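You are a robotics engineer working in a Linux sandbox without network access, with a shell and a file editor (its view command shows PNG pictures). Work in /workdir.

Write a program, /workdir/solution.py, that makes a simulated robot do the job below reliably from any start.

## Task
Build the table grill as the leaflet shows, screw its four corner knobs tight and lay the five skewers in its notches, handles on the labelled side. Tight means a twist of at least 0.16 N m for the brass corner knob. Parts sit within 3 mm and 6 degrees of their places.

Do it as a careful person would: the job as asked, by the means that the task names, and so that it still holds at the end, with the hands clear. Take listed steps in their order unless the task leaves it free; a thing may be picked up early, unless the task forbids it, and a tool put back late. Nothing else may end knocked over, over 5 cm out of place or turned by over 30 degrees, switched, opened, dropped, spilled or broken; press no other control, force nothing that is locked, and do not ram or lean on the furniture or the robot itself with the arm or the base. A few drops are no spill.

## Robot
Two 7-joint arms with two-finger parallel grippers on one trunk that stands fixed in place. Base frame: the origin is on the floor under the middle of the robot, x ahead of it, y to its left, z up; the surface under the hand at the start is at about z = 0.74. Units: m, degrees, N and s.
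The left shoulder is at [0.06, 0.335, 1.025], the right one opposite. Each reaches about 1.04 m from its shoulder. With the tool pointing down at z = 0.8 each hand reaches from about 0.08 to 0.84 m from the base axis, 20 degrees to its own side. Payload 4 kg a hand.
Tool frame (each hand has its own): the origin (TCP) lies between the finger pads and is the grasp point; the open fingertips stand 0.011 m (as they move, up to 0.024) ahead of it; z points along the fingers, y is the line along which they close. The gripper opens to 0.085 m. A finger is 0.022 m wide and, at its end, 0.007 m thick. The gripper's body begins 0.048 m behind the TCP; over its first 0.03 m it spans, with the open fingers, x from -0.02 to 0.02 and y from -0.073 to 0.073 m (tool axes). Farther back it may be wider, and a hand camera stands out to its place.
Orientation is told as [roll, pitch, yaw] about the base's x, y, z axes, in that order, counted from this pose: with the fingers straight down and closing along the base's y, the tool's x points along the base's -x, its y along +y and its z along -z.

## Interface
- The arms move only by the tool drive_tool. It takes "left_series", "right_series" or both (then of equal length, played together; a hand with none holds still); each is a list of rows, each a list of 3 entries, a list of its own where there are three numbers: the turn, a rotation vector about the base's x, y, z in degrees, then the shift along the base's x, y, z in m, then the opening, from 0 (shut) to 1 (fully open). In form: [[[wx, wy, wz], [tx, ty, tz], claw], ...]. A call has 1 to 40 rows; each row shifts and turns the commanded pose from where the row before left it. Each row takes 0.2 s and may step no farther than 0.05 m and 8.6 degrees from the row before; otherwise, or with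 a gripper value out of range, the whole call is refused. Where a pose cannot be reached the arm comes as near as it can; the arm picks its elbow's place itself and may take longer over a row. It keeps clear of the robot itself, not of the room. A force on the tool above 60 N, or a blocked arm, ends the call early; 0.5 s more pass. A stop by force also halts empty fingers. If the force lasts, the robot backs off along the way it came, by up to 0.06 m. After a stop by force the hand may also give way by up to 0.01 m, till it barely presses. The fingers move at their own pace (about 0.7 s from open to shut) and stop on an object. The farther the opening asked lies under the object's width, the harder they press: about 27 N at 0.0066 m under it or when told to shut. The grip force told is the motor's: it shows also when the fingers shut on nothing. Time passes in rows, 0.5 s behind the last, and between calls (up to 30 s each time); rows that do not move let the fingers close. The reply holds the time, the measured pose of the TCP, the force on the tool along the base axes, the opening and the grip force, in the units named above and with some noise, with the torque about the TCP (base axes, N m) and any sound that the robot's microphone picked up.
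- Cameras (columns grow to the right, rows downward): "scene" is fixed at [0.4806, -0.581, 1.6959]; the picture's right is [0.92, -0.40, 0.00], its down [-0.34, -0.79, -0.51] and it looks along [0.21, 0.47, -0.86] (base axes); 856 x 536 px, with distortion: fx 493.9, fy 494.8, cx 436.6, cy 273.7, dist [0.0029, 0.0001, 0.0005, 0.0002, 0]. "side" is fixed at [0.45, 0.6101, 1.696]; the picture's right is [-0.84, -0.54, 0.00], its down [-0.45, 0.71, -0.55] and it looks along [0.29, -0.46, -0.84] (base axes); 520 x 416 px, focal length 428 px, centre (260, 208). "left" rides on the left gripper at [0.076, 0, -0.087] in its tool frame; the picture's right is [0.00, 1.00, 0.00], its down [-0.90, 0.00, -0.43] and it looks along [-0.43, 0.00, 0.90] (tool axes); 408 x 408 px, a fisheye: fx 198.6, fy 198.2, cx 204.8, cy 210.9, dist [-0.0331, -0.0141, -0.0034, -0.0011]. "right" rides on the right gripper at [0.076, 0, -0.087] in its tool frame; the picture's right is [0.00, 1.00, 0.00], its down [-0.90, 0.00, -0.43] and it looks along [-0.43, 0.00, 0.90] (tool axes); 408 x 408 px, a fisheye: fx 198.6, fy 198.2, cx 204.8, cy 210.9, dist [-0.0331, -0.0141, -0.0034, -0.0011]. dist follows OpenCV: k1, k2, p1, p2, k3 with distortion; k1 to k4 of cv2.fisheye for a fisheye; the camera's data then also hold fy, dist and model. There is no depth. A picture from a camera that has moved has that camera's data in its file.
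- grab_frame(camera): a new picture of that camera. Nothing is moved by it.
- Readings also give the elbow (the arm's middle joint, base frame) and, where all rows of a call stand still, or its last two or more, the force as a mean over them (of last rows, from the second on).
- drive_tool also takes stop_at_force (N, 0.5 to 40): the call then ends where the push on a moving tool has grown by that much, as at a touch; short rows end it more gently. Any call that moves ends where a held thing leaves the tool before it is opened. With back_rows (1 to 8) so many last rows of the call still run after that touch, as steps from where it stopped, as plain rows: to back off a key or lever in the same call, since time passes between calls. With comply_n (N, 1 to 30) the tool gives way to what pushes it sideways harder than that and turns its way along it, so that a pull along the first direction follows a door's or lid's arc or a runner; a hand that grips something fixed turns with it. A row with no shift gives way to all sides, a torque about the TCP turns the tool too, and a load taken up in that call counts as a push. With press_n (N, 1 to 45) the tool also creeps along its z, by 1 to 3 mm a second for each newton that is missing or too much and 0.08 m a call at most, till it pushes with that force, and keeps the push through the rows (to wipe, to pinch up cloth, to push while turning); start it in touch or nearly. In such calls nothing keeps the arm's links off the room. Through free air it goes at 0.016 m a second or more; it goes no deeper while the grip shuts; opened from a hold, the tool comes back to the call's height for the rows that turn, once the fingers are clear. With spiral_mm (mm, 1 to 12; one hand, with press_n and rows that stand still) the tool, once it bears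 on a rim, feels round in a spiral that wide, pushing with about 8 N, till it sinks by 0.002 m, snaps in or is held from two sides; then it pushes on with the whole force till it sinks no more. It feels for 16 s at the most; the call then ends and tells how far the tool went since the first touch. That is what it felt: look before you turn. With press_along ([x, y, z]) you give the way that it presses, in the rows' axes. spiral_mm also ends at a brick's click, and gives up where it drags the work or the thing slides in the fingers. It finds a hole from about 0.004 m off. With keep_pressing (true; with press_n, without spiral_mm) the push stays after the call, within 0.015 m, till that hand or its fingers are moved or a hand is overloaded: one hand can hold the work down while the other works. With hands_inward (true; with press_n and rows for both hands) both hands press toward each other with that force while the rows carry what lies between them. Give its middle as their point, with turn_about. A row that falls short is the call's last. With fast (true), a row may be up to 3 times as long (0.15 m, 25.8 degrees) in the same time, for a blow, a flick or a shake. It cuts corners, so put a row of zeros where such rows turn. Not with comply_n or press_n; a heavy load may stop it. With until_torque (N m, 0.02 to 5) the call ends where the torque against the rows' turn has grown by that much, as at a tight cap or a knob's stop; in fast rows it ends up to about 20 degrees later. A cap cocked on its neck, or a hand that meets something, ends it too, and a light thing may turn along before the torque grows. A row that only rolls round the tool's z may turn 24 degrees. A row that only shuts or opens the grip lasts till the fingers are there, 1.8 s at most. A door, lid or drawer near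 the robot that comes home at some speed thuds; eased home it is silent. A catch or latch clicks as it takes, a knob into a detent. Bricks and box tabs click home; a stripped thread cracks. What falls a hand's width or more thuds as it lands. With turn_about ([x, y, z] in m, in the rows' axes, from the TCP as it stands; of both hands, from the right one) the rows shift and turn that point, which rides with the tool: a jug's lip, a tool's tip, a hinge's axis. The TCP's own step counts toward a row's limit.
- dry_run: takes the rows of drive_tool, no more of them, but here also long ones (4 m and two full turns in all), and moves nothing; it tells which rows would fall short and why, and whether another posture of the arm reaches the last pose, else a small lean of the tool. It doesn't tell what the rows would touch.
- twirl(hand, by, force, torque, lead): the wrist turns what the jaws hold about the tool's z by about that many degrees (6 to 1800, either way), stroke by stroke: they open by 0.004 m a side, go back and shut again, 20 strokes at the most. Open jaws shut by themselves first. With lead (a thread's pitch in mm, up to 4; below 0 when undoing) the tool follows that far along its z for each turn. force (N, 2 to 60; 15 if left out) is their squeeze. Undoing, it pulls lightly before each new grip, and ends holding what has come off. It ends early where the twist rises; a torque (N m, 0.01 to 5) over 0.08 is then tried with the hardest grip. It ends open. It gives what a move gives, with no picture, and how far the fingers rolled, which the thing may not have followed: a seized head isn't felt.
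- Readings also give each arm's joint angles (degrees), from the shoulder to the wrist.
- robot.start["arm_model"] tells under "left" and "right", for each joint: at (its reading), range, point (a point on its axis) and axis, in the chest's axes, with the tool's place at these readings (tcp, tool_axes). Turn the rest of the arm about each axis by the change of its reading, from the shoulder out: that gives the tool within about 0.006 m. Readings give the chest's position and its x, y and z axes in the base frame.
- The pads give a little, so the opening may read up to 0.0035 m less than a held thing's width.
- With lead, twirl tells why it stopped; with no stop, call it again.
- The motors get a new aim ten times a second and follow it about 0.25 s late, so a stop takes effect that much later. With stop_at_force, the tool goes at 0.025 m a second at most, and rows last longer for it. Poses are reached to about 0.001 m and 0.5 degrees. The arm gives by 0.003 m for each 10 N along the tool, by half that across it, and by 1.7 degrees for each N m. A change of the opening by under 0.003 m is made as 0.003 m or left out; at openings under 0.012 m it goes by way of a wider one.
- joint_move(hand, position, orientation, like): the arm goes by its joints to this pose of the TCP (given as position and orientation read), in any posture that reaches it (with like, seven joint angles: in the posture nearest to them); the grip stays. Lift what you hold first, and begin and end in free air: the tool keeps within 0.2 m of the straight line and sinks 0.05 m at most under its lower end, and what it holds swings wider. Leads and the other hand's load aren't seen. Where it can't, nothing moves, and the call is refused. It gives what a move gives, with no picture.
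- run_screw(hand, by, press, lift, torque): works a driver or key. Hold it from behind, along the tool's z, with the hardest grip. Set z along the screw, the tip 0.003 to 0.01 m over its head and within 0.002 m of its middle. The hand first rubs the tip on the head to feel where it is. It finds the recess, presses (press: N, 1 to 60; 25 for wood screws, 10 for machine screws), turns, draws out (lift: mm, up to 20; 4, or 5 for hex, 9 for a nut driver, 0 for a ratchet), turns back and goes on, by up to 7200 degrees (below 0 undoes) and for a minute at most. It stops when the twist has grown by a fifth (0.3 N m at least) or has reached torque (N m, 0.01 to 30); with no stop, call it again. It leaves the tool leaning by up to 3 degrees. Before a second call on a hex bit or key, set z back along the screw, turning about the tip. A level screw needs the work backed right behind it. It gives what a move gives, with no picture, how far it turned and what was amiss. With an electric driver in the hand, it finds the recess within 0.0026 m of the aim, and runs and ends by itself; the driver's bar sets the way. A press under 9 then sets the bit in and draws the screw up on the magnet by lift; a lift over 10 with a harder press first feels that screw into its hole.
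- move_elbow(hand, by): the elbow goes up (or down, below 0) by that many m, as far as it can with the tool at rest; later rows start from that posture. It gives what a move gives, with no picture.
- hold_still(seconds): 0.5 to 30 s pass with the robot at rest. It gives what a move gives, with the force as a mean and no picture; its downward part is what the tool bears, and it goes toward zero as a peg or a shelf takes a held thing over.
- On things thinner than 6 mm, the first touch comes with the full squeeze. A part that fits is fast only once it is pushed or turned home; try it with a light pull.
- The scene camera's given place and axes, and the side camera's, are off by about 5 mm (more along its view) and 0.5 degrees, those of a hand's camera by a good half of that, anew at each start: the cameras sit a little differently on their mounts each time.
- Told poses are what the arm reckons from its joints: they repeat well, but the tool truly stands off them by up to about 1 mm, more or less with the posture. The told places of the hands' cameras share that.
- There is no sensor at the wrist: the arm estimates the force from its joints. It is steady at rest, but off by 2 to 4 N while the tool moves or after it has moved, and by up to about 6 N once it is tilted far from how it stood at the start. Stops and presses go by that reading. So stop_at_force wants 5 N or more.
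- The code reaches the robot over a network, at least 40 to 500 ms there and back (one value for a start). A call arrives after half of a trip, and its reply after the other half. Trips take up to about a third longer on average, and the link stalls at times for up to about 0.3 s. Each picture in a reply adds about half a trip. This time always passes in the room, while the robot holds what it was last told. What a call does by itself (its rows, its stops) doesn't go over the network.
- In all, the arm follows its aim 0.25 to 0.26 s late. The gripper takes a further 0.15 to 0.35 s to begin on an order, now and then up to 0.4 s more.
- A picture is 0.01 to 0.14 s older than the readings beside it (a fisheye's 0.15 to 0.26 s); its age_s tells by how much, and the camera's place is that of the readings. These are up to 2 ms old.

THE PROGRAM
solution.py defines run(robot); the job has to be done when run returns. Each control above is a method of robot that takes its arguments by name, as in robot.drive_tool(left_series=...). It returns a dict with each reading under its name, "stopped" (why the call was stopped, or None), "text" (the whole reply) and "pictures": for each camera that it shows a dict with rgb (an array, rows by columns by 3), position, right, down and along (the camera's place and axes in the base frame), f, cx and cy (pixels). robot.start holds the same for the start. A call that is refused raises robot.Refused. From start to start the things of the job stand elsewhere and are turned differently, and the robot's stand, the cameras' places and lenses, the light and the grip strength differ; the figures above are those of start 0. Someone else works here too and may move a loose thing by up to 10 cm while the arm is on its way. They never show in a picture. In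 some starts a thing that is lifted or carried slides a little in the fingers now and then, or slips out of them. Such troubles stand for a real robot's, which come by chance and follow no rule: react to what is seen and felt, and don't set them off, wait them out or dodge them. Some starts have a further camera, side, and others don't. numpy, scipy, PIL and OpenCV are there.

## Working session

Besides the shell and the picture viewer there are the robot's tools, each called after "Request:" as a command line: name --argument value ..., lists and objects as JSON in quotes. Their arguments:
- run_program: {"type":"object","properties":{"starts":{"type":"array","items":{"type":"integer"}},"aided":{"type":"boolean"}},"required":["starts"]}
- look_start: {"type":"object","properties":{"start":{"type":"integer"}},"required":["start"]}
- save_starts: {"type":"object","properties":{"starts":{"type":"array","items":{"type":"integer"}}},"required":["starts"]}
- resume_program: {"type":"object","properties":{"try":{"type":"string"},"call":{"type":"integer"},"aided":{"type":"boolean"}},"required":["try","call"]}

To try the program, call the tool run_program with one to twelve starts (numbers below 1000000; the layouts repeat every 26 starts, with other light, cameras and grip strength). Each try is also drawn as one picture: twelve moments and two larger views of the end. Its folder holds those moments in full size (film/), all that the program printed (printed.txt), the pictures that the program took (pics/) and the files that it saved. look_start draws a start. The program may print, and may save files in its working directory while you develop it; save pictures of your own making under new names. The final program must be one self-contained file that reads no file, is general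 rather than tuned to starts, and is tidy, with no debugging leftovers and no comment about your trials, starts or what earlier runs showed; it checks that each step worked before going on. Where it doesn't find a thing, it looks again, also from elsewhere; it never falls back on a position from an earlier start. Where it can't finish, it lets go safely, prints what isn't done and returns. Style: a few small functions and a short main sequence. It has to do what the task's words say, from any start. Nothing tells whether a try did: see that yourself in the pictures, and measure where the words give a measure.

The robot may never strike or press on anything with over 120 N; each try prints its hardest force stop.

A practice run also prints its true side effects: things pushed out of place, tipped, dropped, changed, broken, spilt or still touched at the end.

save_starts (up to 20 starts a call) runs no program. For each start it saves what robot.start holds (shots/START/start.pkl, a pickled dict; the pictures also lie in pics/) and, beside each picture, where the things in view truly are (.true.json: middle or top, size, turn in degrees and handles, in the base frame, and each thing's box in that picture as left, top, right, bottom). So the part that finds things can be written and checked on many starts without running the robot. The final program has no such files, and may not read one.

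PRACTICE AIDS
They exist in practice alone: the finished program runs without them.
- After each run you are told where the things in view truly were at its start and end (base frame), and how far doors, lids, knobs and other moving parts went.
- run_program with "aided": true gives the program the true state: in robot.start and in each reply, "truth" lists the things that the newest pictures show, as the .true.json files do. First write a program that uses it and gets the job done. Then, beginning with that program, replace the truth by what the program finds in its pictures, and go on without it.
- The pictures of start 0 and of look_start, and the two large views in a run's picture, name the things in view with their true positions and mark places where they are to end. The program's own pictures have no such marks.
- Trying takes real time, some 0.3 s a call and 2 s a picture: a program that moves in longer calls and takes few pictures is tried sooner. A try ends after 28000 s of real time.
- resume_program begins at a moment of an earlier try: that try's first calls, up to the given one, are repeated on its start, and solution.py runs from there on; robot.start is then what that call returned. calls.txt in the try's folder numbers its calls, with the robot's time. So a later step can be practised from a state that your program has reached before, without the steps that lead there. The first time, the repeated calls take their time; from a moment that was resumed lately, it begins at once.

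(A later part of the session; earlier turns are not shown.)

```bash
cd /workdir && cat src/f_plan.py && sed -n 1,230p src/g_skills.py
```

```text
# ---------------------------------------------------------------- planning

Plan = collections.namedtuple("Plan", "cost thing arm grasp start end final")
EASY = 7     # the effort up to which no other way is looked for


def efforts(arm, kind, pose, solids, picking, allowed=True, lift=0.03):
    """For each grasp, the least effort of taking a part from a pose or bringing it there, and the like pose that has it."""
    poses = pose @ kind.same
    tools = poses[:, None] @ (kind.picks if picking else kind.holds)
    cost = np.where(allowed, np.maximum(arm.strain(tools), arm.strain(tools + lift * Z)), np.inf)
    for i, g in np.argwhere(np.isfinite(cost)):
        grasp = kind.grasps[g]
        gaps = solids.gaps(tools[i, g], hand_balls(grasp.opening if picking else grasp.width + RELEASE))
        cost[i, g] += 4 * np.exp(-gaps / 0.003).sum() + grasp.cost / 2 if gaps.min(initial=1) > 0 else np.inf
    return cost.min(0), poses[cost.argmin(0)]


def fewest(costs, count=12):
    return np.isfinite(costs) & (costs <= np.sort(costs)[:count].max())


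def free_rests(shop, thing, count):
    """Poses in which a thing could be put down, clear of the others and well clear of where the pan is or will be."""
    kind, found = thing.kind, []
    clutter = Solids.join([solids_of(shop.besides(shop.bench, thing)), shop.bench.solids[1:]])
    pans = Solids.join([PAN.solids.at(pose) for pose in (shop.pan.pose, shop.pan_home, shop.pan_goal)])
    for _ in range(40 * count):
        pose = shop.bench.pose @ kind.rest(shop.random)
        if clutter.gaps(pose, kind.hull).min(initial=1) > 0.015 and pans.gaps(pose, kind.hull).min(initial=1) > 0.06:
            found.append(pose)
            if len(found) == count:
                break
    return found


class Moves:
    """The ways of getting a thing to a goal; the more often it has failed, the more the choice is left to chance."""

    def __init__(self, shop, thing, goal):
        self.shop, self.thing, self.solids = shop, thing, solids_of(shop.besides(thing))
        kind, self.take = thing.kind, {}
        self.bring = {arm: efforts(arm, kind, goal, self.solids, False, kind.firm, kind.hover) for arm in shop.arms}
        for arm in shop.arms:
            cost, poses = efforts(arm, kind, thing.pose, self.solids, True)
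            self.take[arm] = cost + np.clip(thing.tries - 1, 0, 4) * shop.random.random(len(cost)), poses
        self.ease = min(cost.min() for cost, _ in self.take.values())
        self.direct = min((self.plan(arm, self.bring[arm], True) for arm in shop.arms), key=lambda plan: plan.cost)

    def plan(self, arm, bringing, final, extra=0):
        total = self.take[arm][0] + bringing[0] + extra
        g = total.argmin()
        return Plan(total[g], self.thing, arm, self.thing.kind.grasps[g], self.take[arm][1][g], bringing[1][g], final)

    def by_rest(self, best):
        """The best plan that puts it down where it is easier to take on from, if that is better than a given one."""
        shop, kind = self.shop, self.thing.kind
        for rest in free_rests(shop, self.thing, 40 + 120 // len(kind.same)) if np.isfinite(self.ease) else ():
            onward = min((efforts(arm, kind, rest, self.solids, True, fewest(cost, 24))[0] + cost).min() for arm, (cost, _) in self.bring.items())
            onward = 2 + min(onward, 30 + angle(rest.z, Z) / 10)
            for arm in shop.arms if onward + self.ease < best.cost else ():
                bringing = efforts(arm, kind, rest, self.solids, False, fewest(self.take[arm][0], 24))
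                best = min(best, self.plan(arm, bringing, False, onward), key=lambda plan: plan.cost)
        return best


def plan_move(shop, things, goal, aside=False):
    """The easiest move of one of these things to a goal, or else aside to where it can be taken there from."""
    moves = min((Moves(shop, thing, goal) for thing in things), key=lambda moves: min(
        moves.direct.cost, EASY + 3 + moves.ease) + moves.thing.tries + 8 * norm(moves.thing.middle - shop.pan.pose.p))
    best = moves.direct._replace(cost=np.inf) if aside else moves.direct
    if best.cost > EASY:
        best = moves.by_rest(best)
    if not np.isfinite(best.cost):
        moves.thing.tries += 1
        raise Trouble(f"no way to move the {moves.thing.kind.name}")
    note(0, 'plan', best.thing.kind.name, best.arm.name, '%.1f' % best.cost, best.final, (best.thing.middle * 1000).round(), 'lean %.0f slant %.0f' % (angle(best.grasp.hold.z, -Z), angle(best.grasp.pick.z, best.grasp.hold.z)), '' if best.final else (best.end.p * 1000).round())  #dev
    return best


def solids_with_pan_at(shop, pose, *left_out):
    grill = solids_of(shop.grill).at(pose @ shop.pan.pose.inv())
    return Solids.join([grill, solids_of(shop.besides(*shop.grill, *left_out))])


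def least_effort(shop, thing, solids):
    """Of taking a thing with a firm grasp."""
    return min(efforts(arm, thing.kind, thing.pose, solids, True, thing.kind.firm)[0].min() for arm in shop.arms)


def plan_room(shop, thing):
    """The effort of taking a thing, and where the pan is for that; it may give way while its posts are free."""
    options = [(least_effort(shop, thing, solids_of(shop.besides(thing))), shop.pan.pose)]
    for size, way in itertools.product((0.015, 0.03), (X, -X, Y, -Y)) if options[0][0] > 2 * EASY and len(shop.grill) < 6 else ():
        pose = shop.pan.pose + size * way
        if not blockers(shop, pose):
            options.append((EASY + least_effort(shop, thing, solids_with_pan_at(shop, pose, thing)), pose))
    return min(options, key=lambda option: option[0])


def shut_in(shop, kind):
    """The parts whose turn comes after this kind's and that can be taken now, but hardly once the grill has grown."""
    for index in range(max(PARTS.index(kind) + 1, PARTS.index(END_WALL)), len(PARTS)):
        built = [Thing(PAN, shop.pan_home)] + [Thing(k, shop.pan_home @ seat) for k in PARTS[:index + 1] for seat in k.seats]
        for thing in shop.loose(PARTS[index]):
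            if thing.tries < 3 and solids_of(built).gaps(thing.pose, thing.kind.hull).min(initial=1) < 0.1:
                left = [other for other in shop.besides(thing, *shop.grill) if other.kind not in PARTS[:index]]
                then = least_effort(shop, thing, solids_of(left + built))
                note(2, 'shut in?', thing.kind.name, '%.1f' % then)  #dev
                if then > EASY and then > plan_room(shop, thing)[0] + 2:
                    yield thing


def blockers(shop, goal):
    """The things that the pan would meet if it were slid to a goal."""
    start = shop.pan.pose
    way, low = start.nudged(np.c_[np.linspace(0, 1, 6)] * start.twist_to(goal)), PAN.hull[PAN.hull[:, 2] < 0.08]
    return [thing for thing in shop.besides(*shop.grill) if thing.solids.bar(way, low, 0.006)]


def plan_slide(shop, kind, seat):
    """Where the pan has to be for a seat to be within easy reach; for the smaller parts, that is where it stood."""
    if kind not in (GRATE, LONG_WALL):
        return shop.pan_home if kind is END_WALL and len(shop.grill) < 6 else shop.pan.pose

    def effort(twist):
        goal = shop.pan.pose.nudged(twist)
        in_the_way = blockers(shop, goal) if any(twist) else []
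        if any(thing.kind not in PARTS or thing.kind is LONG_WALL for thing in in_the_way):
            return np.inf
        solids = solids_with_pan_at(shop, goal, *in_the_way, *shop.loose(kind))
        least = min(efforts(arm, kind, goal @ seat, solids, False, kind.firm, kind.hover)[0].min() for arm in shop.arms)
        return least + norm(twist[:3]) / 40 + abs(twist[5]) / 12 + 3 * len(in_the_way)

    twists = sorted(grid((0, -15, -30, -60, -90), [0], [0], [0], [0], range(-20, 21, 5)), key=norm)
    best = twists[0] if effort(twists[0]) < 5 else min(twists, key=effort)
    if any(best): note(0, 'slide', best, effort(best))  #dev
    return shop.pan.pose.nudged(best)


# ---------------------------------------------------------------- handling the parts

def lift_clear(shop, arm):
    """Lifts the load until it is free, and draws it out sideways from under whatever overhangs it."""
    solids, heights = solids_of(shop.besides(arm.load)), np.arange(0.004, 0.12, 0.004)[:, None] * Z
    poses = arm.pose + heights
    free = (solids.clearance(poses, arm.balls[-len(arm.load.kind.hull):]) > 0.002) & np.isfinite(arm.strain(poses))
    low = poses[free.argmax()]
    for out in low + np.vstack([0 * X] + [size * turn(Z, range(0, 360, 30)) @ X for size in (0.015, 0.03, 0.06, 0.1, 0.15)]):
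        way = Pose.join([Pose(np.linspace(low.p, out.p, 10), low.R), out + heights[::2]])
        if np.isfinite(arm.strain(way[:14])).all() and not solids.bar(way, arm.balls, 0.006):
            break
    else:
        out = low
    if norm(out.p - low.p) > 0: note(0, 'drawn out', (out.p - low.p) * 1000)  #dev
    arm.move(low, out, out + Z * max(0.03 + arm.pose.p[2] - low.p[2], 0.004), step=0.005)


def pick(shop, plan, views):
    arm, thing, grasp = plan.arm, plan.thing, plan.grasp
    shop.park(shop.other(arm))
    thing.pose, arm.opening = plan.start, grasp.opening
    shop.go(arm, (thing.pose @ grasp.pick).back(0.055))
    shop.refine(thing, views + [shop.look(arm)], 0.2)
    tool = thing.pose @ grasp.pick
    if np.abs((plan.start @ grasp.pick).twist_to(tool)).max() > 16:
        raise Trouble(f"the {thing.kind.name} lies otherwise than it seemed")
    arm.settle(tool.back(0.035))
    arm.move(tool, step=0.005, stop_at_force=6)
    short = tool.twist_to(arm.pose)
    if norm(short[:3]) > 4:
        raise Trouble(f"the fingers met something on the way to the {thing.kind.name}")
    arm.open_to(0)
    note(1, 'gap', arm.gap, 'short', short)  #dev
    if not max(0.4 * grasp.width, grasp.width - 0.005) < arm.gap < max(grasp.width + 0.004, grasp.opening - 0.016):
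        raise Gone(thing)
    arm.load, arm.hold = thing, grasp.hold.nudged(short * IN_PADS)
    arm.grasp, arm.plan = grasp._replace(hold=arm.hold), plan


def let_go(arm):
    arm.load.pose = arm.pose @ arm.hold.inv()
    arm.load = None
    arm.open_to(arm.grasp.width + RELEASE)
    arm.move(arm.pose.back(0.04), step=0.015)


def lower(arm, pose, force=6):
    """Lowers the load to a pose or until it bears on something; tells how far above the pose it is then."""
    tool = pose @ arm.hold
    arm.move(tool + -0.0015 * Z, step=0.005, stop_at_force=force)
    return arm.pose.p[2] - tool.p[2]


def put_down(shop, arm, pose):
    shop.go(arm, pose @ arm.hold + 0.025 * Z)
    lower(arm, pose)
    let_go(arm)


def shake_down(arm, start, end, size):
    """Lowers the load a little while it sways and twists by up to so many millimetres, to find a narrow gap."""
    reach = norm(arm.load.kind.corners[:, :2]).max() / MM
    t = np.linspace(0, 1, 25)
    sway = size * np.minimum(1, 6 * (1 - t))[:, None] * np.c_[0.7 * sin(720 * t), sin(1440 * t), 0 * t, 0 * t, 0 * t, 0 * t]
    sway[:, 5] = np.degrees(size * sin(1080 * t) / reach) * 0.7
    path = Pose(start.p + t[:, None] * (end.p - start.p), start.R).nudged(sway) @ arm.hold
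    arm.drive(arm.rows(Pose.join([arm.pose, path]), 1))


class Fitting:
    """Brings a held part into its seat, guided by the cameras."""

    def __init__(self, shop, arm, seat):
        self.shop, self.arm, self.kind, self.cameras = shop, arm, arm.load.kind, [arm]
        self.seat = self.kind.like(seat, shop.pan.pose.inv() @ arm.plan.end)

    def above(self, height, aside=0 * X):
        return self.shop.pan.pose @ (self.seat + height * Z + aside)

    def arrive(self, aside=0 * X):
        shop, arm = self.shop, self.arm
        pose = self.above(self.kind.hover, aside)
        shop.go(arm, pose @ arm.hold)
        if self.kind.watch is not None:
            watcher, arm.load.pose = shop.other(arm), pose
            watcher.opening = 0
            points = np.vstack([self.above(h * self.kind.hover) @ self.kind.landmarks for h in (1, 0.7)])
            shop.go_to_see(watcher, points, 4 * (1 - np.abs(SIGHTS @ arm.pose.R @ self.kind.watch)), arm.load)
            self.cameras.append(watcher)

    def observe(self, scale):
        self.arm.load.pose = self.arm.pose @ self.arm.hold.inv()
        views = [self.shop.look(camera) for camera in self.cameras]
        self.shop.register(views)
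        self.shop.see_load(self.arm, views, scale)
        return self.arm.load.pose

    def line_up(self, height, within, aside=0 * X, scale=0.4):
        self.arm.settle(self.above(height, aside) @ self.arm.hold)
        for _ in range(3):
            pose = self.observe(scale)
            target = self.above(height, aside)
            off = norm(pose @ self.kind.corners - target @ self.kind.corners).max()
            note(1, 'line up', height, target.twist_to(pose))  #dev
            self.arm.settle(target @ self.arm.hold)
            if off < within:
                return

    def grate(self):
        inward = -0.012 * np.sign(self.seat.p[1]) * Y
        self.arrive(inward)
        for size in (0, 1.0, 1.8):
            self.line_up(self.kind.hover, 0.002, inward, 1)
            self.arm.settle(self.above(0.009) @ self.arm.hold)
            if size:
                shake_down(self.arm, self.above(0.007), self.above(0.003), size)
            if lower(self.arm, self.above(0)) < 0.002:
                return True
        return False

    def wall(self):
        self.arrive()
        self.line_up(self.kind.hover, 0.003, scale=1)
        for size in (0.4, 0.9, 1.5):
            self.line_up(0.075, 0.0016)
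            shake_down(self.arm, self.above(0.0715), self.above(0.066), size)
            pose = self.observe(0.4)
            feet = (self.above(0).inv() @ pose @ (self.kind.corners[:8] * (1, 1, 0)))[:, 2]
            note(1, 'feet', feet[[0, -1]] * 1000, self.above(0.066).twist_to(pose), self.arm.read('force'))  #dev
            if feet.max() < 0.0685:
                self.arm.move(self.above(0.06) @ self.arm.hold, step=0.002)
                return lower(self.arm, self.above(0), 8) < 0.003
        return False

    def knob(self):
        self.arrive()
        for _ in range(2):
            self.line_up(self.kind.hover, 0.002, scale=1)
            height = lower(self.arm, self.above(0))
            note(1, 'knob height', height)  #dev
            if height > 0.0025:
                self.arm.drive(self.arm.rows(self.arm.pose[None], 2), press_n=10, spiral_mm=4, press_along=[0, 0, -1])
                height = self.arm.pose.p[2] - (self.above(0) @ self.arm.hold).p[2]
                note(1, 'knob height', height)  #dev
            if -0.005 < height < 0.0025:
                return True
            self.arm.move(self.arm.pose + (self.kind.hover - height) * Z, step=0.005)
        return False

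    def skewer(self):
        self.arrive()
        self.line_up(self.kind.hover, 0.002, scale=1)
        lower(self.arm, self.above(0.002))
        return True


FITTINGS = {GRATE: Fitting.grate, LONG_WALL: Fitting.wall, END_WALL: Fitting.wall, KNOB: Fitting.knob, SKEWER: Fitting.skewer}


def seated(shop, thing, seat):
    """Tells whether a thing, as last seen, is in a seat, and notes it. A knob may have sunk down its thread."""
    twists = (shop.pan.pose @ seat).twist_to(thing.pose @ thing.kind.same)
    if thing.kind is KNOB:
        twists[:, 2] -= twists[:, 2].clip(-THREAD / MM, 0)
        twists *= (0.5, 0.5, 0.5, 0, 0, 0) if shop.turned[seat] else 1
    misfit = np.abs(twists / thing.kind.tolerance).max(1).min()
    if misfit < 10: note(0, 'misfit', thing.kind.name, '%.2f' % misfit)  #dev
    thing.seat = seat if misfit < 1 else None
    if misfit < 1:
        thing.pose = shop.pan.pose @ seat
    return misfit < 1


def fit(shop, arm, seat):
    """Puts the part in the hand into its seat, lets go and looks whether it is in."""
    thing = arm.load
    if not FITTINGS[thing.kind](Fitting(shop, arm, seat)):
        raise Trouble(f"the {thing.kind.name} did not go in")
    let_go(arm)
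    views = [shop.look(shop.other(arm))] if thing.kind.watch is not None else []
    views += shop.inspect(arm, thing)
    shop.register(views)
    shop.refine(thing, views, 0.3)
    seated(shop, thing, seat)


def carry(shop, things, seat, aside=False):
    """Moves one of these things into a seat, or else aside; one that turns out to be in the seat is left there."""
    plan = plan_move(shop, things, shop.pan.pose @ seat, aside)
    thing, plan.arm.opening = plan.thing, 0
    thing.tries += 1
    views = shop.inspect(plan.arm, thing)
    if norm(thing.pose.p - shop.pan.pose @ seat.p) < 0.02:
        shop.register(views)
    shop.refine(thing, views)
    if not seated(shop, thing, seat):
        plan = plan_move(shop, [thing], shop.pan.pose @ seat, aside)
        pick(shop, plan, views)
        lift_clear(shop, plan.arm)
        if plan.final:
            return fit(shop, plan.arm, seat)
        put_down(shop, plan.arm, plan.end)
        thing.tries -= 2 - aside


def set_aside(shop, thing):
    room = plan_room(shop, thing)[1]
    if room is not shop.pan.pose:
        slide_pan(shop, room)
    carry(shop, [thing], min(thing.kind.seats, key=lambda seat: norm(shop.pan.pose @ seat.p - thing.pose.p)), True)


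def slide_pan(shop, goal):
    """Slides the pan over the table with a hand on each of its near posts."""
    grips = {arm: hand_down((-0.0618, 0.127 * arm.side, 0.108), -90 * arm.side) for arm in shop.arms}
    shop.park(shop.arms[1])
    for arm, grip in grips.items():
        arm.opening = 0.04
        shop.go(arm, shop.pan.pose @ grip + 0.06 * Z)
    shop.register([shop.look(arm) for arm in shop.arms])
    for arm, grip in grips.items():
        if arm.move(shop.pan.pose @ grip, step=0.005, stop_at_force=8):
            raise Trouble("the fingers met something on the way to a post")
    for arm in shop.arms:
        arm.open_to(0)
    way = shop.pan.pose.nudged(np.linspace(0, 1, 30)[:, None] * shop.pan.pose.twist_to(goal))
    arm.call("drive_tool", **{f"{arm.name}_series": arm.rows(way @ grip, 1) for arm, grip in grips.items()})
```

```bash
cd /workdir && sed -n 231,420p src/g_skills.py; cat dev/notes.py; cat build.sh; ls dev runs | head -120; cat tmp/ed.py
```

```text
    left, right = (arm.pose @ grip.inv() for arm, grip in grips.items())
    shop.place_pan(levelled(left.nudged(left.twist_to(right) / 2)))
    for arm in shop.arms:
        arm.open_to(0.04)
        arm.move(arm.pose.back(0.06), step=0.015, rest=1)
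    shop.register([shop.look(arm) for arm in shop.arms])


def swing(knob, tool, start, end, step):
    """Tool poses on an arc about a knob's axis."""
    return spun(Z, np.linspace(start, end, int(abs(end - start) / step) + 2), knob.pose.p) @ tool


def plan_strokes(shop, knob):
    """The arm, the tool's pose on a knob, and how far it can swing to each side of that pose."""
    solids, options = solids_of(shop.besides(knob)), []
    tools = Pose.join([(knob.pose @ KNOB.same)[:, None] @ KNOB.holds[KNOB.firm]])
    for arm, half in itertools.product(shop.arms, (60, 45, 30)):
        cost = arm.strain(swing(knob, Pose(), -half, half, 25)[:, None] @ tools).max(0) + angle(tools.z, -Z) / 8 + 60 / half
        cost += min(knob.tries, 3) * shop.random.random(len(cost))
        options += [(cost[i], arm, tools[i], half) for i in np.argsort(cost)[:10] if np.isfinite(cost[i])]
    for _, arm, tool, half in sorted(options, key=lambda option: option[0]):
        if solids.clearance(swing(knob, tool + -THREAD * Z, -half, half, 15), hand_balls(KNOB_PLAY)).min() > 0:
            return arm, tool, half
    raise Trouble("no way to turn the knob")


def stroke(arm, knob, tool, half, gently):
    """Swings back with open fingers and turns the knob on; tells by how much, and whether its twist stopped that."""
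    arm.drive(arm.rows(Pose.join([arm.pose, swing(knob, tool, rotvec(arm.pose.R @ tool.R.T)[2], half, 20)]), 1), fast=True)
    arm.open_to(0)
    if not 0.02 < arm.gap < 0.028:
        raise Gone(knob)
    rows = arm.rows(Pose.join([arm.pose, swing(knob, tool, half, -half, 8 if gently else 20)[1:]]))
    stopped = arm.drive(rows, until_torque=TIGHT) if gently else arm.drive(rows, fast=True)
    note(1, 'stroke', stopped, '%.4f' % arm.gap, np.round(arm.read('ft_torque'), 2).tolist(), arm.read('force'), knob_truth(arm, knob) if gently else '')  #dev
    turned = half - rotvec(arm.pose.R @ tool.R.T)[2]
    arm.open_to(KNOB_PLAY)
    return turned, stopped


def try_twist(arm, knob, tool):
    """Tells whether the knob bears the twist that counts as tight."""
    arm.move(*swing(knob, tool, rotvec(arm.pose.R @ tool.R.T)[2], 0, 8), rest=1)
    reply = arm.call("twirl", hand=arm.name, by=40, force=15, torque=TIGHT, lead=PITCH / MM)
    note(1, 'twirl', arm.state['stopped'], arm.state.get('fingers rolled'), knob_truth(arm, knob))  #dev
    arm.open_to(KNOB_PLAY)
    arm.settle(tool)
    return "rose" in str(reply["stopped"])


def take_off(shop, knob):
    """Lifts a knob off its stud, unless it has taken the thread."""
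    plan = plan_move(shop, [knob], knob.pose)
    pick(shop, plan, [])
    if plan.arm.move(plan.arm.pose + 0.02 * Z, step=0.005, stop_at_force=8):
        return let_go(plan.arm)
    shop.turned[knob.seat], knob.seat = 0, None


def tighten(shop, seat):
    """Screws down a knob that sits on its stud."""
    knob, full = shop.occupant(seat), 360 * THREAD / PITCH
    arm, top, half = plan_strokes(shop, knob)
    note(0, 'tighten', arm.name, half, '%.0f' % angle(top.z, -Z))  #dev
    knob.tries += 1
    shop.park(shop.other(arm))
    arm.opening = KNOB_PLAY
    shop.go(arm, top + 0.035 * Z)
    arm.settle(top + 0.03 * Z)
    if arm.move(top + 0.001 * Z, step=0.005, stop_at_force=6) and arm.pose.p[2] > top.p[2] + 0.004:
        raise Gone(knob)
    limit = max(shop.turned[seat], full) + full / 2
    while seat not in shop.tight and shop.turned[seat] < limit:
        tool = top + -THREAD * min(shop.turned[seat] / full, 1) * Z
        turned, stopped = stroke(arm, knob, tool, half, shop.turned[seat] > full - 400)
        shop.turned[seat] += max(turned, 20)
        if (stopped or shop.turned[seat] > limit) and try_twist(arm, knob, tool):
            shop.tight.add(seat)
    note(0, 'turned %.0f' % shop.turned[seat])  #dev
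    arm.move(arm.pose + 0.04 * Z, step=0.015)
    if seat not in shop.tight:
        take_off(shop, knob)
        raise Trouble("the knob did not get tight")


def install(shop, kind, seat):
    """Makes the next move toward having a part in this seat."""
    shop.started = True
    for arm in shop.arms:
        if arm.load is not None:
            return fit(shop, arm, seat) if arm.plan.final else put_back(shop, arm)
    loose = shop.loose(kind)
    in_seat = [thing for thing in loose if norm(thing.middle - shop.pan.pose @ seat @ kind.spot) < kind.hover + 0.01]
    if not loose:
        return shop.search_around(shop.pan.pose.p)
    if not in_seat:
        shop.pan_goal = plan_slide(shop, kind, seat)
        slide = norm(shop.pan.pose.twist_to(shop.pan_goal) * (1, 1, 1, 2, 2, 2)) > 9
        for thing in itertools.chain(shut_in(shop, kind), blockers(shop, shop.pan_goal) if slide else ()):
            return set_aside(shop, thing)
        if slide:
            return slide_pan(shop, shop.pan_goal)
    carry(shop, in_seat or loose, seat)


def last_look(shop):
    """Makes sure that the knobs are down and that the skewers still lie in their notches."""
    shop.checked = True
    for arm in shop.arms:
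        things = [thing for thing in shop.things if thing.kind in (KNOB, SKEWER) and thing.seat.p[1] * arm.side >= 0]
        shop.park(shop.other(arm))
        arm.opening = 0
        views = shop.views_of(arm, np.vstack([thing.pose @ thing.kind.landmarks[::4] for thing in things]), 3)
        shop.register(views)
        for thing in things:
            seat = thing.seat
            thing.pose += -THREAD * Z * (thing.kind is KNOB)
            shop.refine(thing, views, 0.3)
            if thing.pose.p[2] > (shop.pan.pose @ seat).p[2] - THREAD / 2:
                shop.tight.discard(seat)
            seated(shop, thing, seat)


def put_back(shop, arm):
    """Puts the load down on the table, if it can be put there as it is held."""
    thing = arm.load
    held = np.array([grasp is arm.plan.grasp for grasp in thing.kind.grasps])
    options = [efforts(arm, thing.kind, rest, solids_of(shop.besides(thing)), False, held) for rest in free_rests(shop, thing, 40)]
    cost, poses = min(options, key=lambda option: option[0].min())
    if np.isfinite(cost.min()):
        put_down(shop, arm, poses[held.argmax()])


def recover(shop):
    """After a trouble: gets the hands clear and empty, and looks for what has gone astray."""
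    for arm in shop.arms:
        if arm.load is not None:
            lift_clear(shop, arm)
            put_back(shop, arm)
        elif shop.obstacles(arm).gaps(arm.pose, arm.balls).min(initial=1) < 0.02 or arm.gap > 0.001 and arm.opening == 0:
            arm.open_to(min(max(arm.opening, arm.gap + RELEASE * (arm.gap > 0.001)), OPEN))
            arm.move(arm.pose.back(0.04), step=0.015)
    while shop.lost:
        shop.search_around(shop.lost.pop())


def undone(shop):
    """The steps that are left, by name and in their order."""
    steps = {} if shop.oriented else {"finding the parts": shop.get_bearings}
    for kind in PARTS:
        for number, seat in enumerate(kind.seats, 1):
            if shop.occupant(seat) is None:
                steps[f"fitting {kind.name} {number}"] = functools.partial(install, shop, kind, seat)
            if kind is KNOB and seat not in shop.tight:
                steps[f"tightening knob {number}"] = functools.partial(tighten, shop, seat)
    if not shop.checked:
        steps["the last look"] = functools.partial(last_look, shop)
    return steps


def withdraw(shop):
    """Puts back what is still held and takes the hands away."""
    for arm in shop.arms:
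        with contextlib.suppress(Trouble):
            if arm.load is not None:
                put_down(shop, arm, arm.plan.start)
            shop.park(arm)


def run(robot):
    shop, tries, troubled = Shop(robot), collections.Counter(), False
    start_notes(shop)  #dev
    while steps := undone(shop):
        name = next(iter(steps))
        tries[name] += 1
        if tries[name] > 24:
            break
        try:
            recover(shop) if troubled else steps[name]()
            troubled = False
        except Trouble as trouble:
            print(f"While {name}: {trouble}.")
            troubled = True
            if isinstance(trouble, Gone):
                shop.forget(trouble.args[0])
    withdraw(shop)
    print(f"Not done: {', '.join(steps)}." if steps else "The grill is built, its knobs are tight and the skewers lie in it.")


import pickle, time
np.set_printoptions(precision=1, suppress=True, linewidth=200)
DEV = dict(n=0, shop=None, log=None)
def start_notes(shop):
    DEV['shop'] = shop; DEV['log'] = open('log.txt', 'w')
def note(level, *a):
    if DEV['shop'] is None: return
    line = '%4.0f c%3.0f p%d ' % (DEV['shop'].arms[0].state['time'], time.process_time(), DEV['n']) + '  ' * level + ' '.join(map(str, a))
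    print(line, file=DEV['log'], flush=True)
_print = print
def print(*a, **k):
    if 'file' not in k: note(0, '!!', *a)
    _print(*a, **k)
def keep_picture(shop, arm, picture):
    DEV['n'] += 1
    st = {k: v for k, v in arm.state.items() if k not in ('pictures', 'arm_model')}
    pic = dict(picture); pic['rgb'] = cv2.imencode('.png', picture['rgb'])[1]
    d = dict(arm=arm.name, pic=pic, state=st, others=shop.other(arm).body,
             arms={a.name: (a.eye.p, a.eye.R, a.bias, a.white) for a in shop.arms},
             things=[(t.kind.name, np.array(t.pose.p), np.array(t.pose.R), t.seat is not None, t is arm.load) for t in shop.things])
    pickle.dump(d, open('p%03d.pkl' % DEV['n'], 'wb'))
    DEV.setdefault('truth', []).insert(0, st.get('truth') or [])
TRUE = {'pan': ('pan', (0, 0, 0.061), 90), 'grate': ('grate', (0, 0, 0.014), 90), 'long wall': ('notched', (0, 0, 0.035), 0),
        'end wall': ('end wall', (0, -0.014, 0.035), 0), 'knob': ('knob', (0, 0, 0.01175), None), 'skewer': ('skewer', (0, 0, 0), 90)}
def judge(shop, thing, tag, level=1):
    key, centre, dyaw = TRUE[thing.kind.name]; c = thing.pose @ vec(*centre); text = ''
    lists = DEV.get('truth', [])[:40 if tag == 'found' else 2]
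    near = [t for l in lists for t in l if key in t['name']]
    if near:
        t = min(near, key=lambda t: round(norm(t['centre'] - c), 2 + (tag == 'found')) if tag == 'found' else norm(t['centre'] - c) > 0.02)
        if norm(t['centre'] - c) > 0.02: t = min(near, key=lambda t: norm(t['centre'] - c))
        yaw = np.degrees(np.arctan2(thing.pose.x[1], thing.pose.x[0]))
        text = 'err %s yaw %.1f tilt %.1f/%.1f' % ((c - t['centre']) * 1000, 0 if dyaw is None else (yaw - t['yaw'] - dyaw + 90) % 180 - 90, angle(thing.pose.z, Z), t['tilt'])
    note(level, tag, thing.kind.name, (c * 1000).round(), text)
KEYS = {0: [0.4419, 0.1268, 1.0612], 1: [0.4462, 0.1102, 1.0862], 2: [0.5416, 0.0495, 1.0967], 3: [0.5029, 0.2048, 1.0571], 4: [0.495, 0.2255, 1.0127], 5: [0.4924, 0.2299, 1.0405], 6: [0.5216, 0.1518, 1.0177], 7: [0.5286, 0.1261, 1.0177], 8: [0.4113, 0.2056, 1.0898], 9: [0.4223, 0.181, 1.1117], 10: [0.4531, 0.0794, 1.0262], 11: [0.4995, 0.2139, 1.0402], 12: [0.5112, 0.1847, 1.033], 13: [0.4725, 0.2691, 1.0501], 14: [0.4883, 0.2399, 1.0089], 15: [0.4676, 0.2768, 1.0192], 16: [0.4636, 0.2835, 1.1047], 17: [0.4733, 0.2674, 1.0507], 18: [0.4199, 0.1867, 1.0712], 19: [0.4407, 0.1301, 1.0624], 20: [0.4416, 0.1284, 1.0755], 21: [0.4907, 0.2334, 1.0686], 22: [0.4777, 0.26, 1.056], 23: [0.4461, 0.1105, 1.1121], 24: [0.3246, 0.5567, 1.0609], 25: [0.4935, 0.2263, 1.0649]}

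def knob_truth(arm, knob):
    r = arm.robot.grab_frame(camera=arm.name)
    return [(round(t['centre'][2], 4), t['yaw'], t['tilt']) for t in r.get('truth', []) if 'knob' in t['name'] and norm(t['centre'] - knob.middle) < 0.04]
#!/bin/bash
# ./build.sh dev [experiment.py]  |  ./build.sh final
cd /workdir
if [ "$1" = final ]; then cat src/[a-z]_*.py | grep -v '#dev$' > solution.py
else cat src/[a-z]_*.py dev/notes.py $2 > solution.py; fi
python3 -c "import ast;ast.parse(open('solution.py').read())"; python3 -m pyflakes solution.py 2>/dev/null | head
dev:
base.py
data.py
e1.py
e10.py
e11.py
e2.py
e3.py
e4.py
e5.py
e6.py
e7.py
e8.py
e9.py
fake.py
hand.py
lg.py
motion.py
notes.py
offline.py
pk.py
vw.py
vw2.py
x.py
x20.py

runs:
003_start16
004_start9
005_start9
006_start5
007_start9
008_start7
009_start9
010_start9
011_start9
012_start7
013_start7
014_start7
015_start1
015_start11
016_start1
016_start11
016_start18
017_start10
017_start13
017_start16
017_start18
017_start19
017_start2
017_start22
017_start23
017_start24
017_start3
017_start6
017_start8
018_start0
018_start4
019_start1
019_start11
019_start18
019_start19
019_start2
019_start7
020_start0
020_start1
020_start11
020_start18
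020_start4
020_start7
021_start1
021_start14
021_start18
021_start2
021_start24
021_start7
022_start1
022_start13
022_start15
022_start20
022_start24
022_start6
def sub(f,a,b,c=1):
    s=open(f).read(); assert s.count(a)>=1,(f,a); open(f,'w').write(s.replace(a,b,c))
def between(f,a,b,new):
    s=open(f).read(); i=s.index(a); j=s.index(b,i+1) if b else len(s); open(f,'w').write(s[:i]+new+s[j:])
A,B,C,D,E,F,G=['/workdir/src/'+n for n in ('a_geometry.py','b_parts.py','c_vision.py','d_arms.py','e_shop.py','f_plan.py','g_skills.py')]
```

```bash
cd /workdir && cat dev/lg.py; cat dev/pk.py; python3 dev/lg.py 022_start13 | sed -n 1,400p | cut -c1-190 | grep -n -i -E "plan|knob|tighten|turned|!!" | head -90
```

```text
import sys,re
run=sys.argv[1]; t0=float(sys.argv[2]) if len(sys.argv)>2 else 0; t1=float(sys.argv[3]) if len(sys.argv)>3 else 1e9
last=None; n=0
def nums(s): return [float(x) for x in re.findall(r'-?\d+\.?\d*',s)]
for l in open(f'/workdir/runs/{run}/log.txt'):
    m=re.match(r'\s*(\d+) c\s*(\d+) (p\d+) (\s*)(.*)',l)
    if not m: continue
    t,c,p,ind,text=m.groups(); level=len(ind)//2
    if not t0<=float(t)<=t1: continue
    show=level==0
    if text.startswith('misfit'): show=float(text.split()[-1])>0.6
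    if text.startswith('slid'): v=nums(text); show=max(map(abs,v[:6]))>2.5 or v[6]<0.8
    if 'err [' in text:
        e=nums(text.split('err [')[1].split(']')[0]); show=max(map(abs,e))>(5 if text.startswith('found') else 2.2)
    if text.startswith('gap'): v=nums(text); show=max(map(abs,v[1:]))>1.6 or v[0]<0.001
    if text.startswith('knob height'): show=abs(nums(text)[0])>0.0015
    if text.startswith('elbow'): show=True
    if text.startswith('plan') and last and last.startswith('plan') and text.split()[:3]==last.split()[:3]: show=False
    if show:
        text=re.sub(r' +',' ',text)[:150]
        if text==last: n+=1; continue
        if n: print(f'   x{n+1}'); n=0
        print(t,p,text); last=text
import sys,time,pickle,os,glob; sys.path.insert(0,'/workdir/dev'); import vw
for f in sorted(glob.glob('/workdir/src/[a-z]_*.py')): exec(compile(open(f).read(),f,'exec'))
DEBUG=os.environ.get('D')
np.set_printoptions(precision=1, suppress=True, linewidth=200)
def note(level,*a):
    if DEBUG: print('   ',*a)
def judge(*a,**k): pass
KINDS={k.name:k for k in (PAN,BENCH,LEAFLET,*PARTS)}
class FakeRobot: pass
def raw(run,n): return pickle.load(open('/workdir/runs/%s/p%03d.pkl'%(run,n),'rb'))
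def shop_at(run,n):
    d=raw(run,n); r=FakeRobot(); r.start=d['state']; shop=Shop(r)
    for a in shop.arms:
        p,R,a.bias,a.white=d['arms'][a.name]; a.eye=Pose(p,turn(rotvec(R)))
    for name,p,R,seated,held in d['things']:
        t=Thing(KINDS[name],Pose(p,turn(rotvec(R)))); t.seat=True if seated else None; t.held=held; shop.things.append(t)
        if name=='pan': shop.pan=t
        if name=='bench': shop.bench=t
    shop.truth=d['state'].get('truth')
    return shop
def view_at(run,n,shop=None):
    d=raw(run,n); s=shop_at(run,n); arm=s.arms[d['arm']=='right']; pic=dict(d['pic']); pic['rgb']=cv2.imdecode(pic['rgb'],1)
    v=View(pic,arm,d['others'])
    if shop is not None: v.arm=shop.arms[d['arm']=='right']
    v.truth=d['state'].get('truth'); v.tool=arm.pose
    return v
def draw(view,things,scale=2,colour=(0,255,0)):
    im=cv2.resize(np.ascontiguousarray(view.rgb[:,:,::-1]),None,fx=scale,fy=scale,interpolation=cv2.INTER_CUBIC)
    for k,p in things:
        q=k.patches[:,:3]*MM; P=np.vstack([k.edges[:,0],np.reshape(k.marks,(-1,7))[:,:3]*MM]) if k.edge_boxes else np.vstack([q[np.abs(dot(unit(k.patches[:,3:6]),unit(p.inv()@view.camera.p-q)))<0.3],k.line_points])
        for u in view.project(p@P): cv2.circle(im,tuple(((u+0.5)*scale-0.5).round().astype(int).tolist()),0,colour,-1)
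    return im
def sheet(ims,cols,path='/workdir/tmp/o.png'):
    ims=list(ims)+[ims[0]*0]*(-len(ims)%cols)
    cv2.imwrite(path,np.vstack([np.hstack(ims[i:i+cols]) for i in range(0,len(ims),cols)]))
TRUE = {'pan': ('pan', (0, 0, 0.061), 90), 'grate': ('grate', (0, 0, 0.014), 90), 'long wall': ('notched', (0, 0, 0.035), 0),
        'end wall': ('end wall', (0, -0.014, 0.035), 0), 'knob': ('knob', (0, 0, 0.01175), None), 'skewer': ('skewer', (0, 0, 0), 90)}
def err(kind,pose,truth):
    key,centre,dyaw=TRUE[kind.name]; c=pose@vec(*centre); near=[t for t in truth if key in t['name']]
    if not near: return np.full(5,np.nan)
    t=min(near,key=lambda t:norm(t['centre']-c)); yaw=np.degrees(np.arctan2(pose.x[1],pose.x[0]))
    return np.r_[(c-t['centre'])*1000, 0 if dyaw is None else (yaw-t['yaw']-dyaw+90)%180-90, angle(pose.z,Z)-t['tilt']]
if __name__=='__main__':
    run=sys.argv[1]; ims=[]
    for n in sys.argv[2:]:
        n=int(n); v=view_at(run,n); s=shop_at(run,n)
        im=draw(v,[(t.kind,t.pose) for t in s.things if t.kind not in (BENCH,)] if not os.environ.get('N') else [],float(os.environ.get('S',1.5)))
        cv2.putText(im,str(n),(5,20),0,0.7,(255,255,255),2); ims.append(im)
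    sheet(ims,min(len(ims),int(os.environ.get('C',3))))
5:106 p20 plan skewer right 8.3 False [ 661. -139. 750.] lean 12 slant 0 [ 807. -501. 745.]
7:176 p23 plan grate left 1.8 True [570. 443. 745.] lean 20 slant 0 
8:302 p35 plan long wall left 5.4 True [669. 245. 779.] lean 44 slant 0 
9:482 p59 plan end wall right 0.4 True [553. -46. 778.] lean 15 slant 0 
11:625 p74 plan end wall left 1.7 True [795. 566. 759.] lean 15 slant 29 
14:715 p86 plan knob left 1.3 True [553. 55. 750.] lean 16 slant 0 
16:764 p91 held knob [768. 164. 885.] err [-2.5 0. 2. ] yaw 0.0 tilt 0.2/0.0
17:770 p93 held knob [770. 164. 884.] err [-2.3 -0.2 2.1] yaw 0.0 tilt 0.1/0.0
18:778 p93 knob height 0.007757870694996893
19:782 p93 knob height 0.002257870694996833
20:795 p96 tighten left 45 10
21:1067 p96 turned 2104
22:1069 p96 plan knob right 0.9 True [ 495. -101. 752.] lean 16 slant 0 
25:1123 p101 held knob [767. -97. 884.] err [-3.2 -1.3 2. ] yaw 0.0 tilt 0.1/0.0
27:1130 p103 held knob [768. -96. 883.] err [-3.8 -1.1 2.1] yaw 0.0 tilt 0.1/0.0
28:1139 p103 knob height 0.006712263535788354
29:1157 p106 tighten right 45 16
30:1449 p106 turned 2165
31:1450 p106 plan knob left 1.3 True [ 542. -264. 750.] lean 16 slant 0 
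33:1539 p116 tighten left 60 0
34:1748 p116 turned 2156
35:1749 p116 plan knob right 0.7 True [ 505. -429. 752.] lean 10 slant 0 
37:1760 p118 plan knob right 0.6 True [ 506. -429. 753.] lean 10 slant 0 
39:1816 p124 tighten right 60 0
40:2035 p124 turned 2181
41:2037 p124 plan skewer right 1.2 True [ 604. -266. 761.] lean 0 slant 0 
44:2099 p132 plan skewer right 0.4 True [ 604. -310. 761.] lean 0 slant 0 
46:2163 p140 plan skewer left 0.1 True [586. 77. 842.] lean 0 slant 0 
47:2177 p142 plan skewer right 0.2 True [ 603. -354. 761.] lean 0 slant 0 
49:2250 p152 plan skewer right 1.1 True [ 656. -409. 749.] lean 0 slant 0 
51:2266 p154 plan skewer right 0.9 True [ 657. -409. 749.] lean 0 slant 0 
56:2440 p176 plan skewer right 0.1 True [586. -54. 842.] lean 0 slant 0 
57:2471 p178 !! The grill is built, its knobs are tight and the skewers lie in it.
```

View /workdir/start0/pics/000_scene.png

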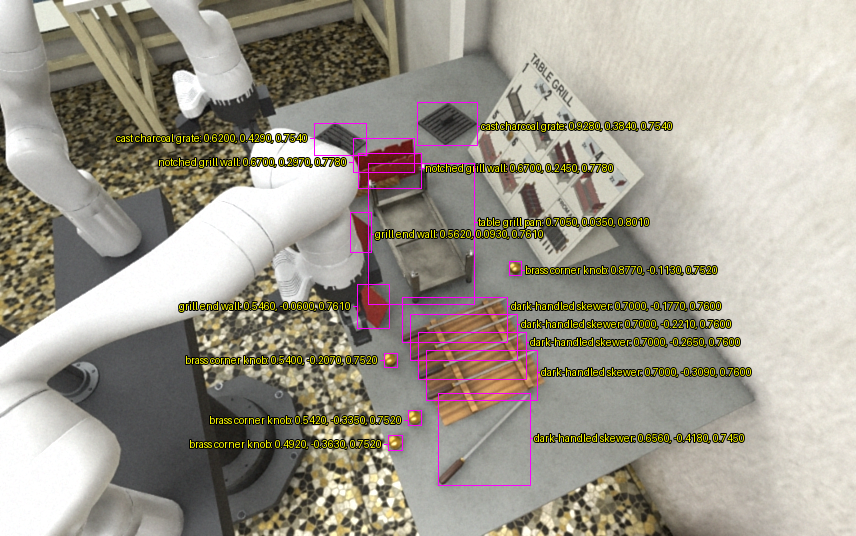

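```bash
cd /workdir && grep -n -E "tighten|turned" runs/022_start6/log.txt | head; awk '/tighten right/{f=1} f{print; n++} n>45{exit}' runs/022_start6/log.txt | cut -c1-200
```

```text
335: 641 c143 p108 tighten left 45 16
367: 920 c144 p108 turned 1967
396: 990 c171 p116 tighten right 45 16
419:1184 c172 p116 !! While tightening knob 2: the knob is not where it was.
545:1455 c236 p150 !! Not done: fitting knob 2, tightening knob 2, fitting knob 3, tightening knob 3, fitting knob 4, tightening knob 4, fitting skewer 1, fitting skewer 2, fitting skewer 3, fitting skewer 4, fitting skewer 5, the last look.
 990 c171 p116 tighten right 45 16
 990 c171 p116     travel right 2 1 0.000
1011 c171 p116   stroke False 0.0232 [-0.01, -0.11, 0.01] [4.2, 0.3, 0.9] 
1018 c171 p116   stroke False 0.0232 [0.12, 0.14, 0.08] [4.2, 0.0, 2.8] 
1026 c171 p116   stroke False 0.0232 [0.05, 0.1, -0.03] [4.1, -0.7, 3.1] 
1033 c171 p116   stroke False 0.0232 [0.15, -0.16, 0.09] [4.3, -0.9, 2.5] 
1041 c171 p116   stroke False 0.0232 [0.0, -0.08, -0.02] [3.5, -0.6, 1.8] 
1048 c171 p116   stroke False 0.0232 [0.19, -0.1, 0.2] [3.4, -1.7, 2.0] 
1056 c172 p116   stroke False 0.0232 [-0.01, -0.21, -0.02] [6.9, -0.7, 0.8] 
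1063 c172 p116   stroke False 0.0232 [0.23, -0.22, -0.03] [5.3, -1.1, 1.5] 
1070 c172 p116   stroke False 0.0232 [0.0, 0.01, -0.05] [8.5, -0.9, 1.7] 
1078 c172 p116   stroke False 0.0232 [-0.01, -0.07, -0.08] [4.9, -1.1, 1.3] 
1086 c172 p116   stroke False 0.0232 [0.05, -0.22, -0.09] [6.5, -0.8, 1.8] 
1094 c172 p116   stroke False 0.0232 [0.37, -0.21, -0.03] [5.7, -3.7, 1.3] 
1102 c172 p116   stroke False 0.0232 [0.13, -0.16, 0.06] [8.2, -3.0, 2.1] 
1110 c172 p116   stroke False 0.0232 [0.13, -0.25, 0.05] [6.4, -3.5, 1.9] 
1118 c172 p116   stroke False 0.0232 [-0.07, -0.44, 0.06] [5.5, -3.3, 2.3] 
1126 c172 p116   stroke False 0.0232 [0.17, -0.18, 0.0] [5.7, -5.3, 2.2] 
1134 c172 p116   stroke False 0.0232 [-0.32, -0.16, -0.06] [6.4, -3.7, 1.6] 
1141 c172 p116   stroke False 0.0232 [-0.03, -0.16, -0.12] [5.1, -6.0, 1.5] 
1148 c172 p116   stroke False 0.0232 [-0.12, -0.07, -0.04] [6.7, -8.2, 1.4] 
1157 c172 p116   stroke True 0.0000 [0.16, 0.08, -0.04] [-0.3, 0.2, 2.1] 
1176 c172 p116   twirl the grip shut on nothing 1.0 [(0.864, -172.0, 0)]
1184 c172 p116 !! While tightening knob 2: the knob is not where it was.
1186 c172 p116     travel right 1 0 0.002
1187 c172 p117     travel right 1 0 0.010
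1190 c173 p118     travel right 2 1 -0.003
1196 c175 p119     knob 0.61 0.13 0.08 0.06 -0.20 -0.22
1196 c182 p119     merits knob 0 0.61 0.57 0.61 0.47 0.51 0.37
1196 c182 p119   found knob [ 747. -154.  864.] err [-0.4  1.2 -0. ] yaw 0.0 tilt 0.0/0.0
1196 c182 p119 plan knob right 0.5 True [ 747. -154.  864.] lean 16 slant 0 
1196 c182 p119     travel right 2 1 0.007
1207 c182 p120     travel right 2 1 -0.005
1210 c187 p121     merits knob 0 0.81 0.77 0.81 0.65 0.65 0.56
1210 c187 p121   refined 0.81 0.76 knob [ 747. -152.  866.] err [-0.2  2.8  2.2] yaw 0.0 tilt 0.0/0.0
1210 c187 p121 misfit knob 3.61
1210 c187 p121 plan knob right 0.4 True [ 747. -152.  866.] lean 16 slant 0 
1210 c187 p121     travel right 2 1 0.002
1218 c191 p122     merits knob 2 0.79 0.78 0.79 0.55 0.59 0.51
1218 c192 p122   refined 0.79 0.82 knob [ 747. -154.  866.] err [-0.3  1.5  1.8] yaw 0.0 tilt 0.0/0.0
1229 c192 p122   gap 0.024 short [-0.8 -0.4 -0.3  0.2 -0.1  0.3]
1232 c192 p122 stuck right stopped in row 8 (right hand): the arm was blocked; the commanded pose is now the measured one [0.7371, -0.1584, 0.8857] [0.3, 13.8, -160.5] [17.3, 51.1, 8.7, 58.1, -9.6, 57
1232 c192 p122 !! While fitting knob 2: the right arm stopped short: stopped in row 8 (right hand): the arm was blocked; the commanded pose is now the measured one.
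1234 c192 p122 stuck right stopped in row 8 (right hand): the arm was blocked; the commanded pose is now the measured one [0.7338, -0.1597, 0.8861] [0.2, 11.6, -160.6] [17.2, 52.2, 8.7, 55.2, -9.2, 61
1234 c192 p122 !! While fitting knob 2: the right arm stopped short: stopped in row 8 (right hand): the arm was blocked; the commanded pose is now the measured one.
1237 c192 p122 stuck right stopped in row 8 (right hand): the arm was blocked; the commanded pose is now the measured one [0.73, -0.161, 0.8865] [0.1, 9.7, -160.6] [17.0, 53.1, 8.6, 52.8, -8.8, 65.0, 
```

```bash
cd /workdir && grep -n -E "tighten|turned" runs/022_start1/log.txt | head; awk '/tighten right/{f=1} f{print; n++} n>45{exit}' runs/022_start1/log.txt | cut -c1-200; ls runs/022_start6 | grep -v pkl; ls /workdir
```

```text
401: 726 c150 p136 tighten left 45 16
429: 947 c151 p136 turned 2182
499:1116 c218 p164 tighten right 45 16
507:1181 c218 p164 !! While tightening knob 2: the knob is not where it was.
521:1208 c234 p169 tighten right 60 16
530:1286 c234 p169 !! While tightening knob 2: the knob is not where it was.
544:1311 c249 p174 tighten right 45 10
564:1501 c250 p174 turned 2286
595:1565 c263 p184 tighten left 60 0
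617:1750 c264 p184 turned 2153
1116 c218 p164 tighten right 45 16
1116 c218 p164     travel right 2 1 0.000
1137 c218 p164   stroke False 0.0240 [-0.23, -0.46, 0.08] [1.5, -1.8, 2.7] 
1145 c218 p164   stroke False 0.0240 [-0.18, -0.67, 0.24] [5.5, -4.6, 1.8] 
1153 c218 p164   stroke False 0.0233 [0.21, -0.42, 0.21] [5.7, -6.4, 3.8] 
1160 c218 p164   stroke False 0.0233 [-0.18, -0.22, 0.08] [7.5, -6.6, 2.2] 
1168 c218 p164   stroke False 0.0233 [0.14, -0.38, 0.4] [5.9, -12.0, 2.9] 
1175 c218 p164   stroke False 0.0228 [-0.23, -0.01, 0.16] [6.4, -13.3, 3.3] 
1181 c218 p164 !! While tightening knob 2: the knob is not where it was.
1183 c218 p164     travel right 3 1 0.004
1186 c218 p165     travel right 1 0 0.001
1188 c219 p166     travel right 2 1 -0.004
1192 c221 p167     knob 0.77 0.74 0.03 -0.11 -0.24 -1.32
1192 c228 p167     merits knob 0 0.77 0.73 0.77 0.54 0.63 0.52
1192 c228 p167   found knob [ 756. -151.  867.] err [-0.8 -0.4  0.1] yaw 0.0 tilt 0.0/0.0
1192 c228 p167 plan knob right 0.4 True [ 756. -151.  867.] lean 16 slant 0 
1192 c228 p167     travel right 1 1 0.005
1205 c228 p168     travel right 2 1 0.001
1208 c229 p169     pan 0.47 pan [701. -18. 801.] err [1.8 0.  0. ] yaw 0.8 tilt 0.0/0.0
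1208 c234 p169     merits knob 2 0.89 0.85 0.89 0.63 0.69 0.59
1208 c234 p169   refined 0.89 0.96 knob [ 758. -151.  866.] err [ 0.6  0.2 -0.8] yaw 0.0 tilt 0.0/0.0
1208 c234 p169 misfit knob 0.51
1208 c234 p169 tighten right 60 16
1208 c234 p169     travel right 2 1 -0.002
1228 c234 p169   stroke False 0.0233 [0.42, 0.04, 0.3] [-8.2, -8.1, 3.5] 
1236 c234 p169   stroke False 0.0233 [-0.02, -0.02, 0.16] [-7.1, -5.5, 2.3] 
1245 c234 p169   stroke False 0.0233 [0.12, -0.48, 0.43] [-7.0, -6.6, 6.0] 
1254 c234 p169   stroke False 0.0233 [-0.04, 0.07, 0.16] [0.0, -5.9, 4.1] 
1262 c234 p169   stroke False 0.0233 [-0.02, -0.2, 0.26] [0.7, -7.1, 2.4] 
1271 c234 p169   stroke False 0.0233 [-0.24, -0.18, 0.04] [0.4, -8.9, 0.8] 
1280 c234 p169   stroke False 0.0209 [-0.19, 0.06, 0.15] [-1.6, -11.5, 5.0] 
1286 c234 p169 !! While tightening knob 2: the knob is not where it was.
1288 c234 p169     travel right 2 1 0.003
1290 c235 p170     travel right 1 0 0.000
1292 c235 p171     travel right 2 1 -0.001
1298 c237 p172     knob 0.81 0.81 0.22 -0.10 -0.23 -29.77
1298 c243 p172     merits knob 0 0.81 0.78 0.81 0.61 0.67 0.47
1298 c243 p172   found knob [ 751. -155.  866.] err [-0.4 -0.9  0.6] yaw 0.0 tilt 0.0/0.0
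1298 c244 p172 plan knob right 0.5 True [ 751. -155.  866.] lean 16 slant 0 
1298 c244 p172     travel right 1 0 -0.001
1308 c244 p173     travel right 3 1 -0.003
1311 c244 p174     pan 0.52 pan [698. -20. 801.] err [ 1.8  0.5 -0. ] yaw -0.1 tilt 0.0/0.0
1311 c249 p174     merits knob 0 0.88 0.82 0.87 0.71 0.67 0.65
1311 c249 p174   refined 0.88 0.86 knob [ 750. -153.  865.] err [-1.   0.8  0.3] yaw 0.0 tilt 0.0/0.0
1311 c249 p174 misfit knob 0.55
1311 c249 p174 tighten right 45 10
calls.txt
film
film.png
log.txt
pics
printed.txt
solution.py
build.sh
dev
pics
runs
shots
solution.py
src
start0
tmp
```

```bash
cd /workdir && awk '$0 ~ /11[12][0-9]\.|11[34][0-9]\./' runs/022_start1/calls.txt | head -24 | cut -c1-260; head -5 runs/022_start1/calls.txt | cut -c1-300; ls runs/022_start1/pics | head; ls runs/022_start1/film; tail -5 runs/022_start1/printed.txt
```

```text
646 1112.3 s drive_tool
647 1113.7 s drive_tool
648 1113.8 s grab_frame
649 1116.1 s drive_tool
650 1116.2 s grab_frame
651 1127.6 s drive_tool
652 1128.6 s drive_tool
653 1129.6 s drive_tool
654 1130.5 s drive_tool
655 1132.3 s drive_tool
656 1134.0 s drive_tool
657 1135.4 s drive_tool
658 1137.4 s drive_tool
659 1139.0 s drive_tool
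660 1141.4 s drive_tool
661 1142.8 s drive_tool
662 1144.9 s drive_tool
663 1146.8 s drive_tool
664 1149.2 s drive_tool
1 5.2 s drive_tool
2 11.2 s drive_tool
3 11.3 s grab_frame
4 13.3 s drive_tool
5 13.4 s grab_frame
000_left.json
000_left.png
000_right.json
000_right.png
000_scene.json
000_scene.png
000_side.json
000_side.png
005_left.json
005_left.png
00_0s.png
01_41s.png
02_123s.png
03_183s.png
04_292s.png
05_409s.png
06_631s.png
07_868s.png
08_1077s.png
09_1268s.png
10_1575s.png
11_1760s.png
While fitting knob 4: no way to move the knob.
While fitting knob 4: no way to move the knob.
While fitting knob 4: no way to move the knob.
While fitting knob 4: no way to move the knob.
Not done: fitting knob 4, tightening knob 4, fitting skewer 1, fitting skewer 2, fitting skewer 3, fitting skewer 4, fitting skewer 5, the last look.
```

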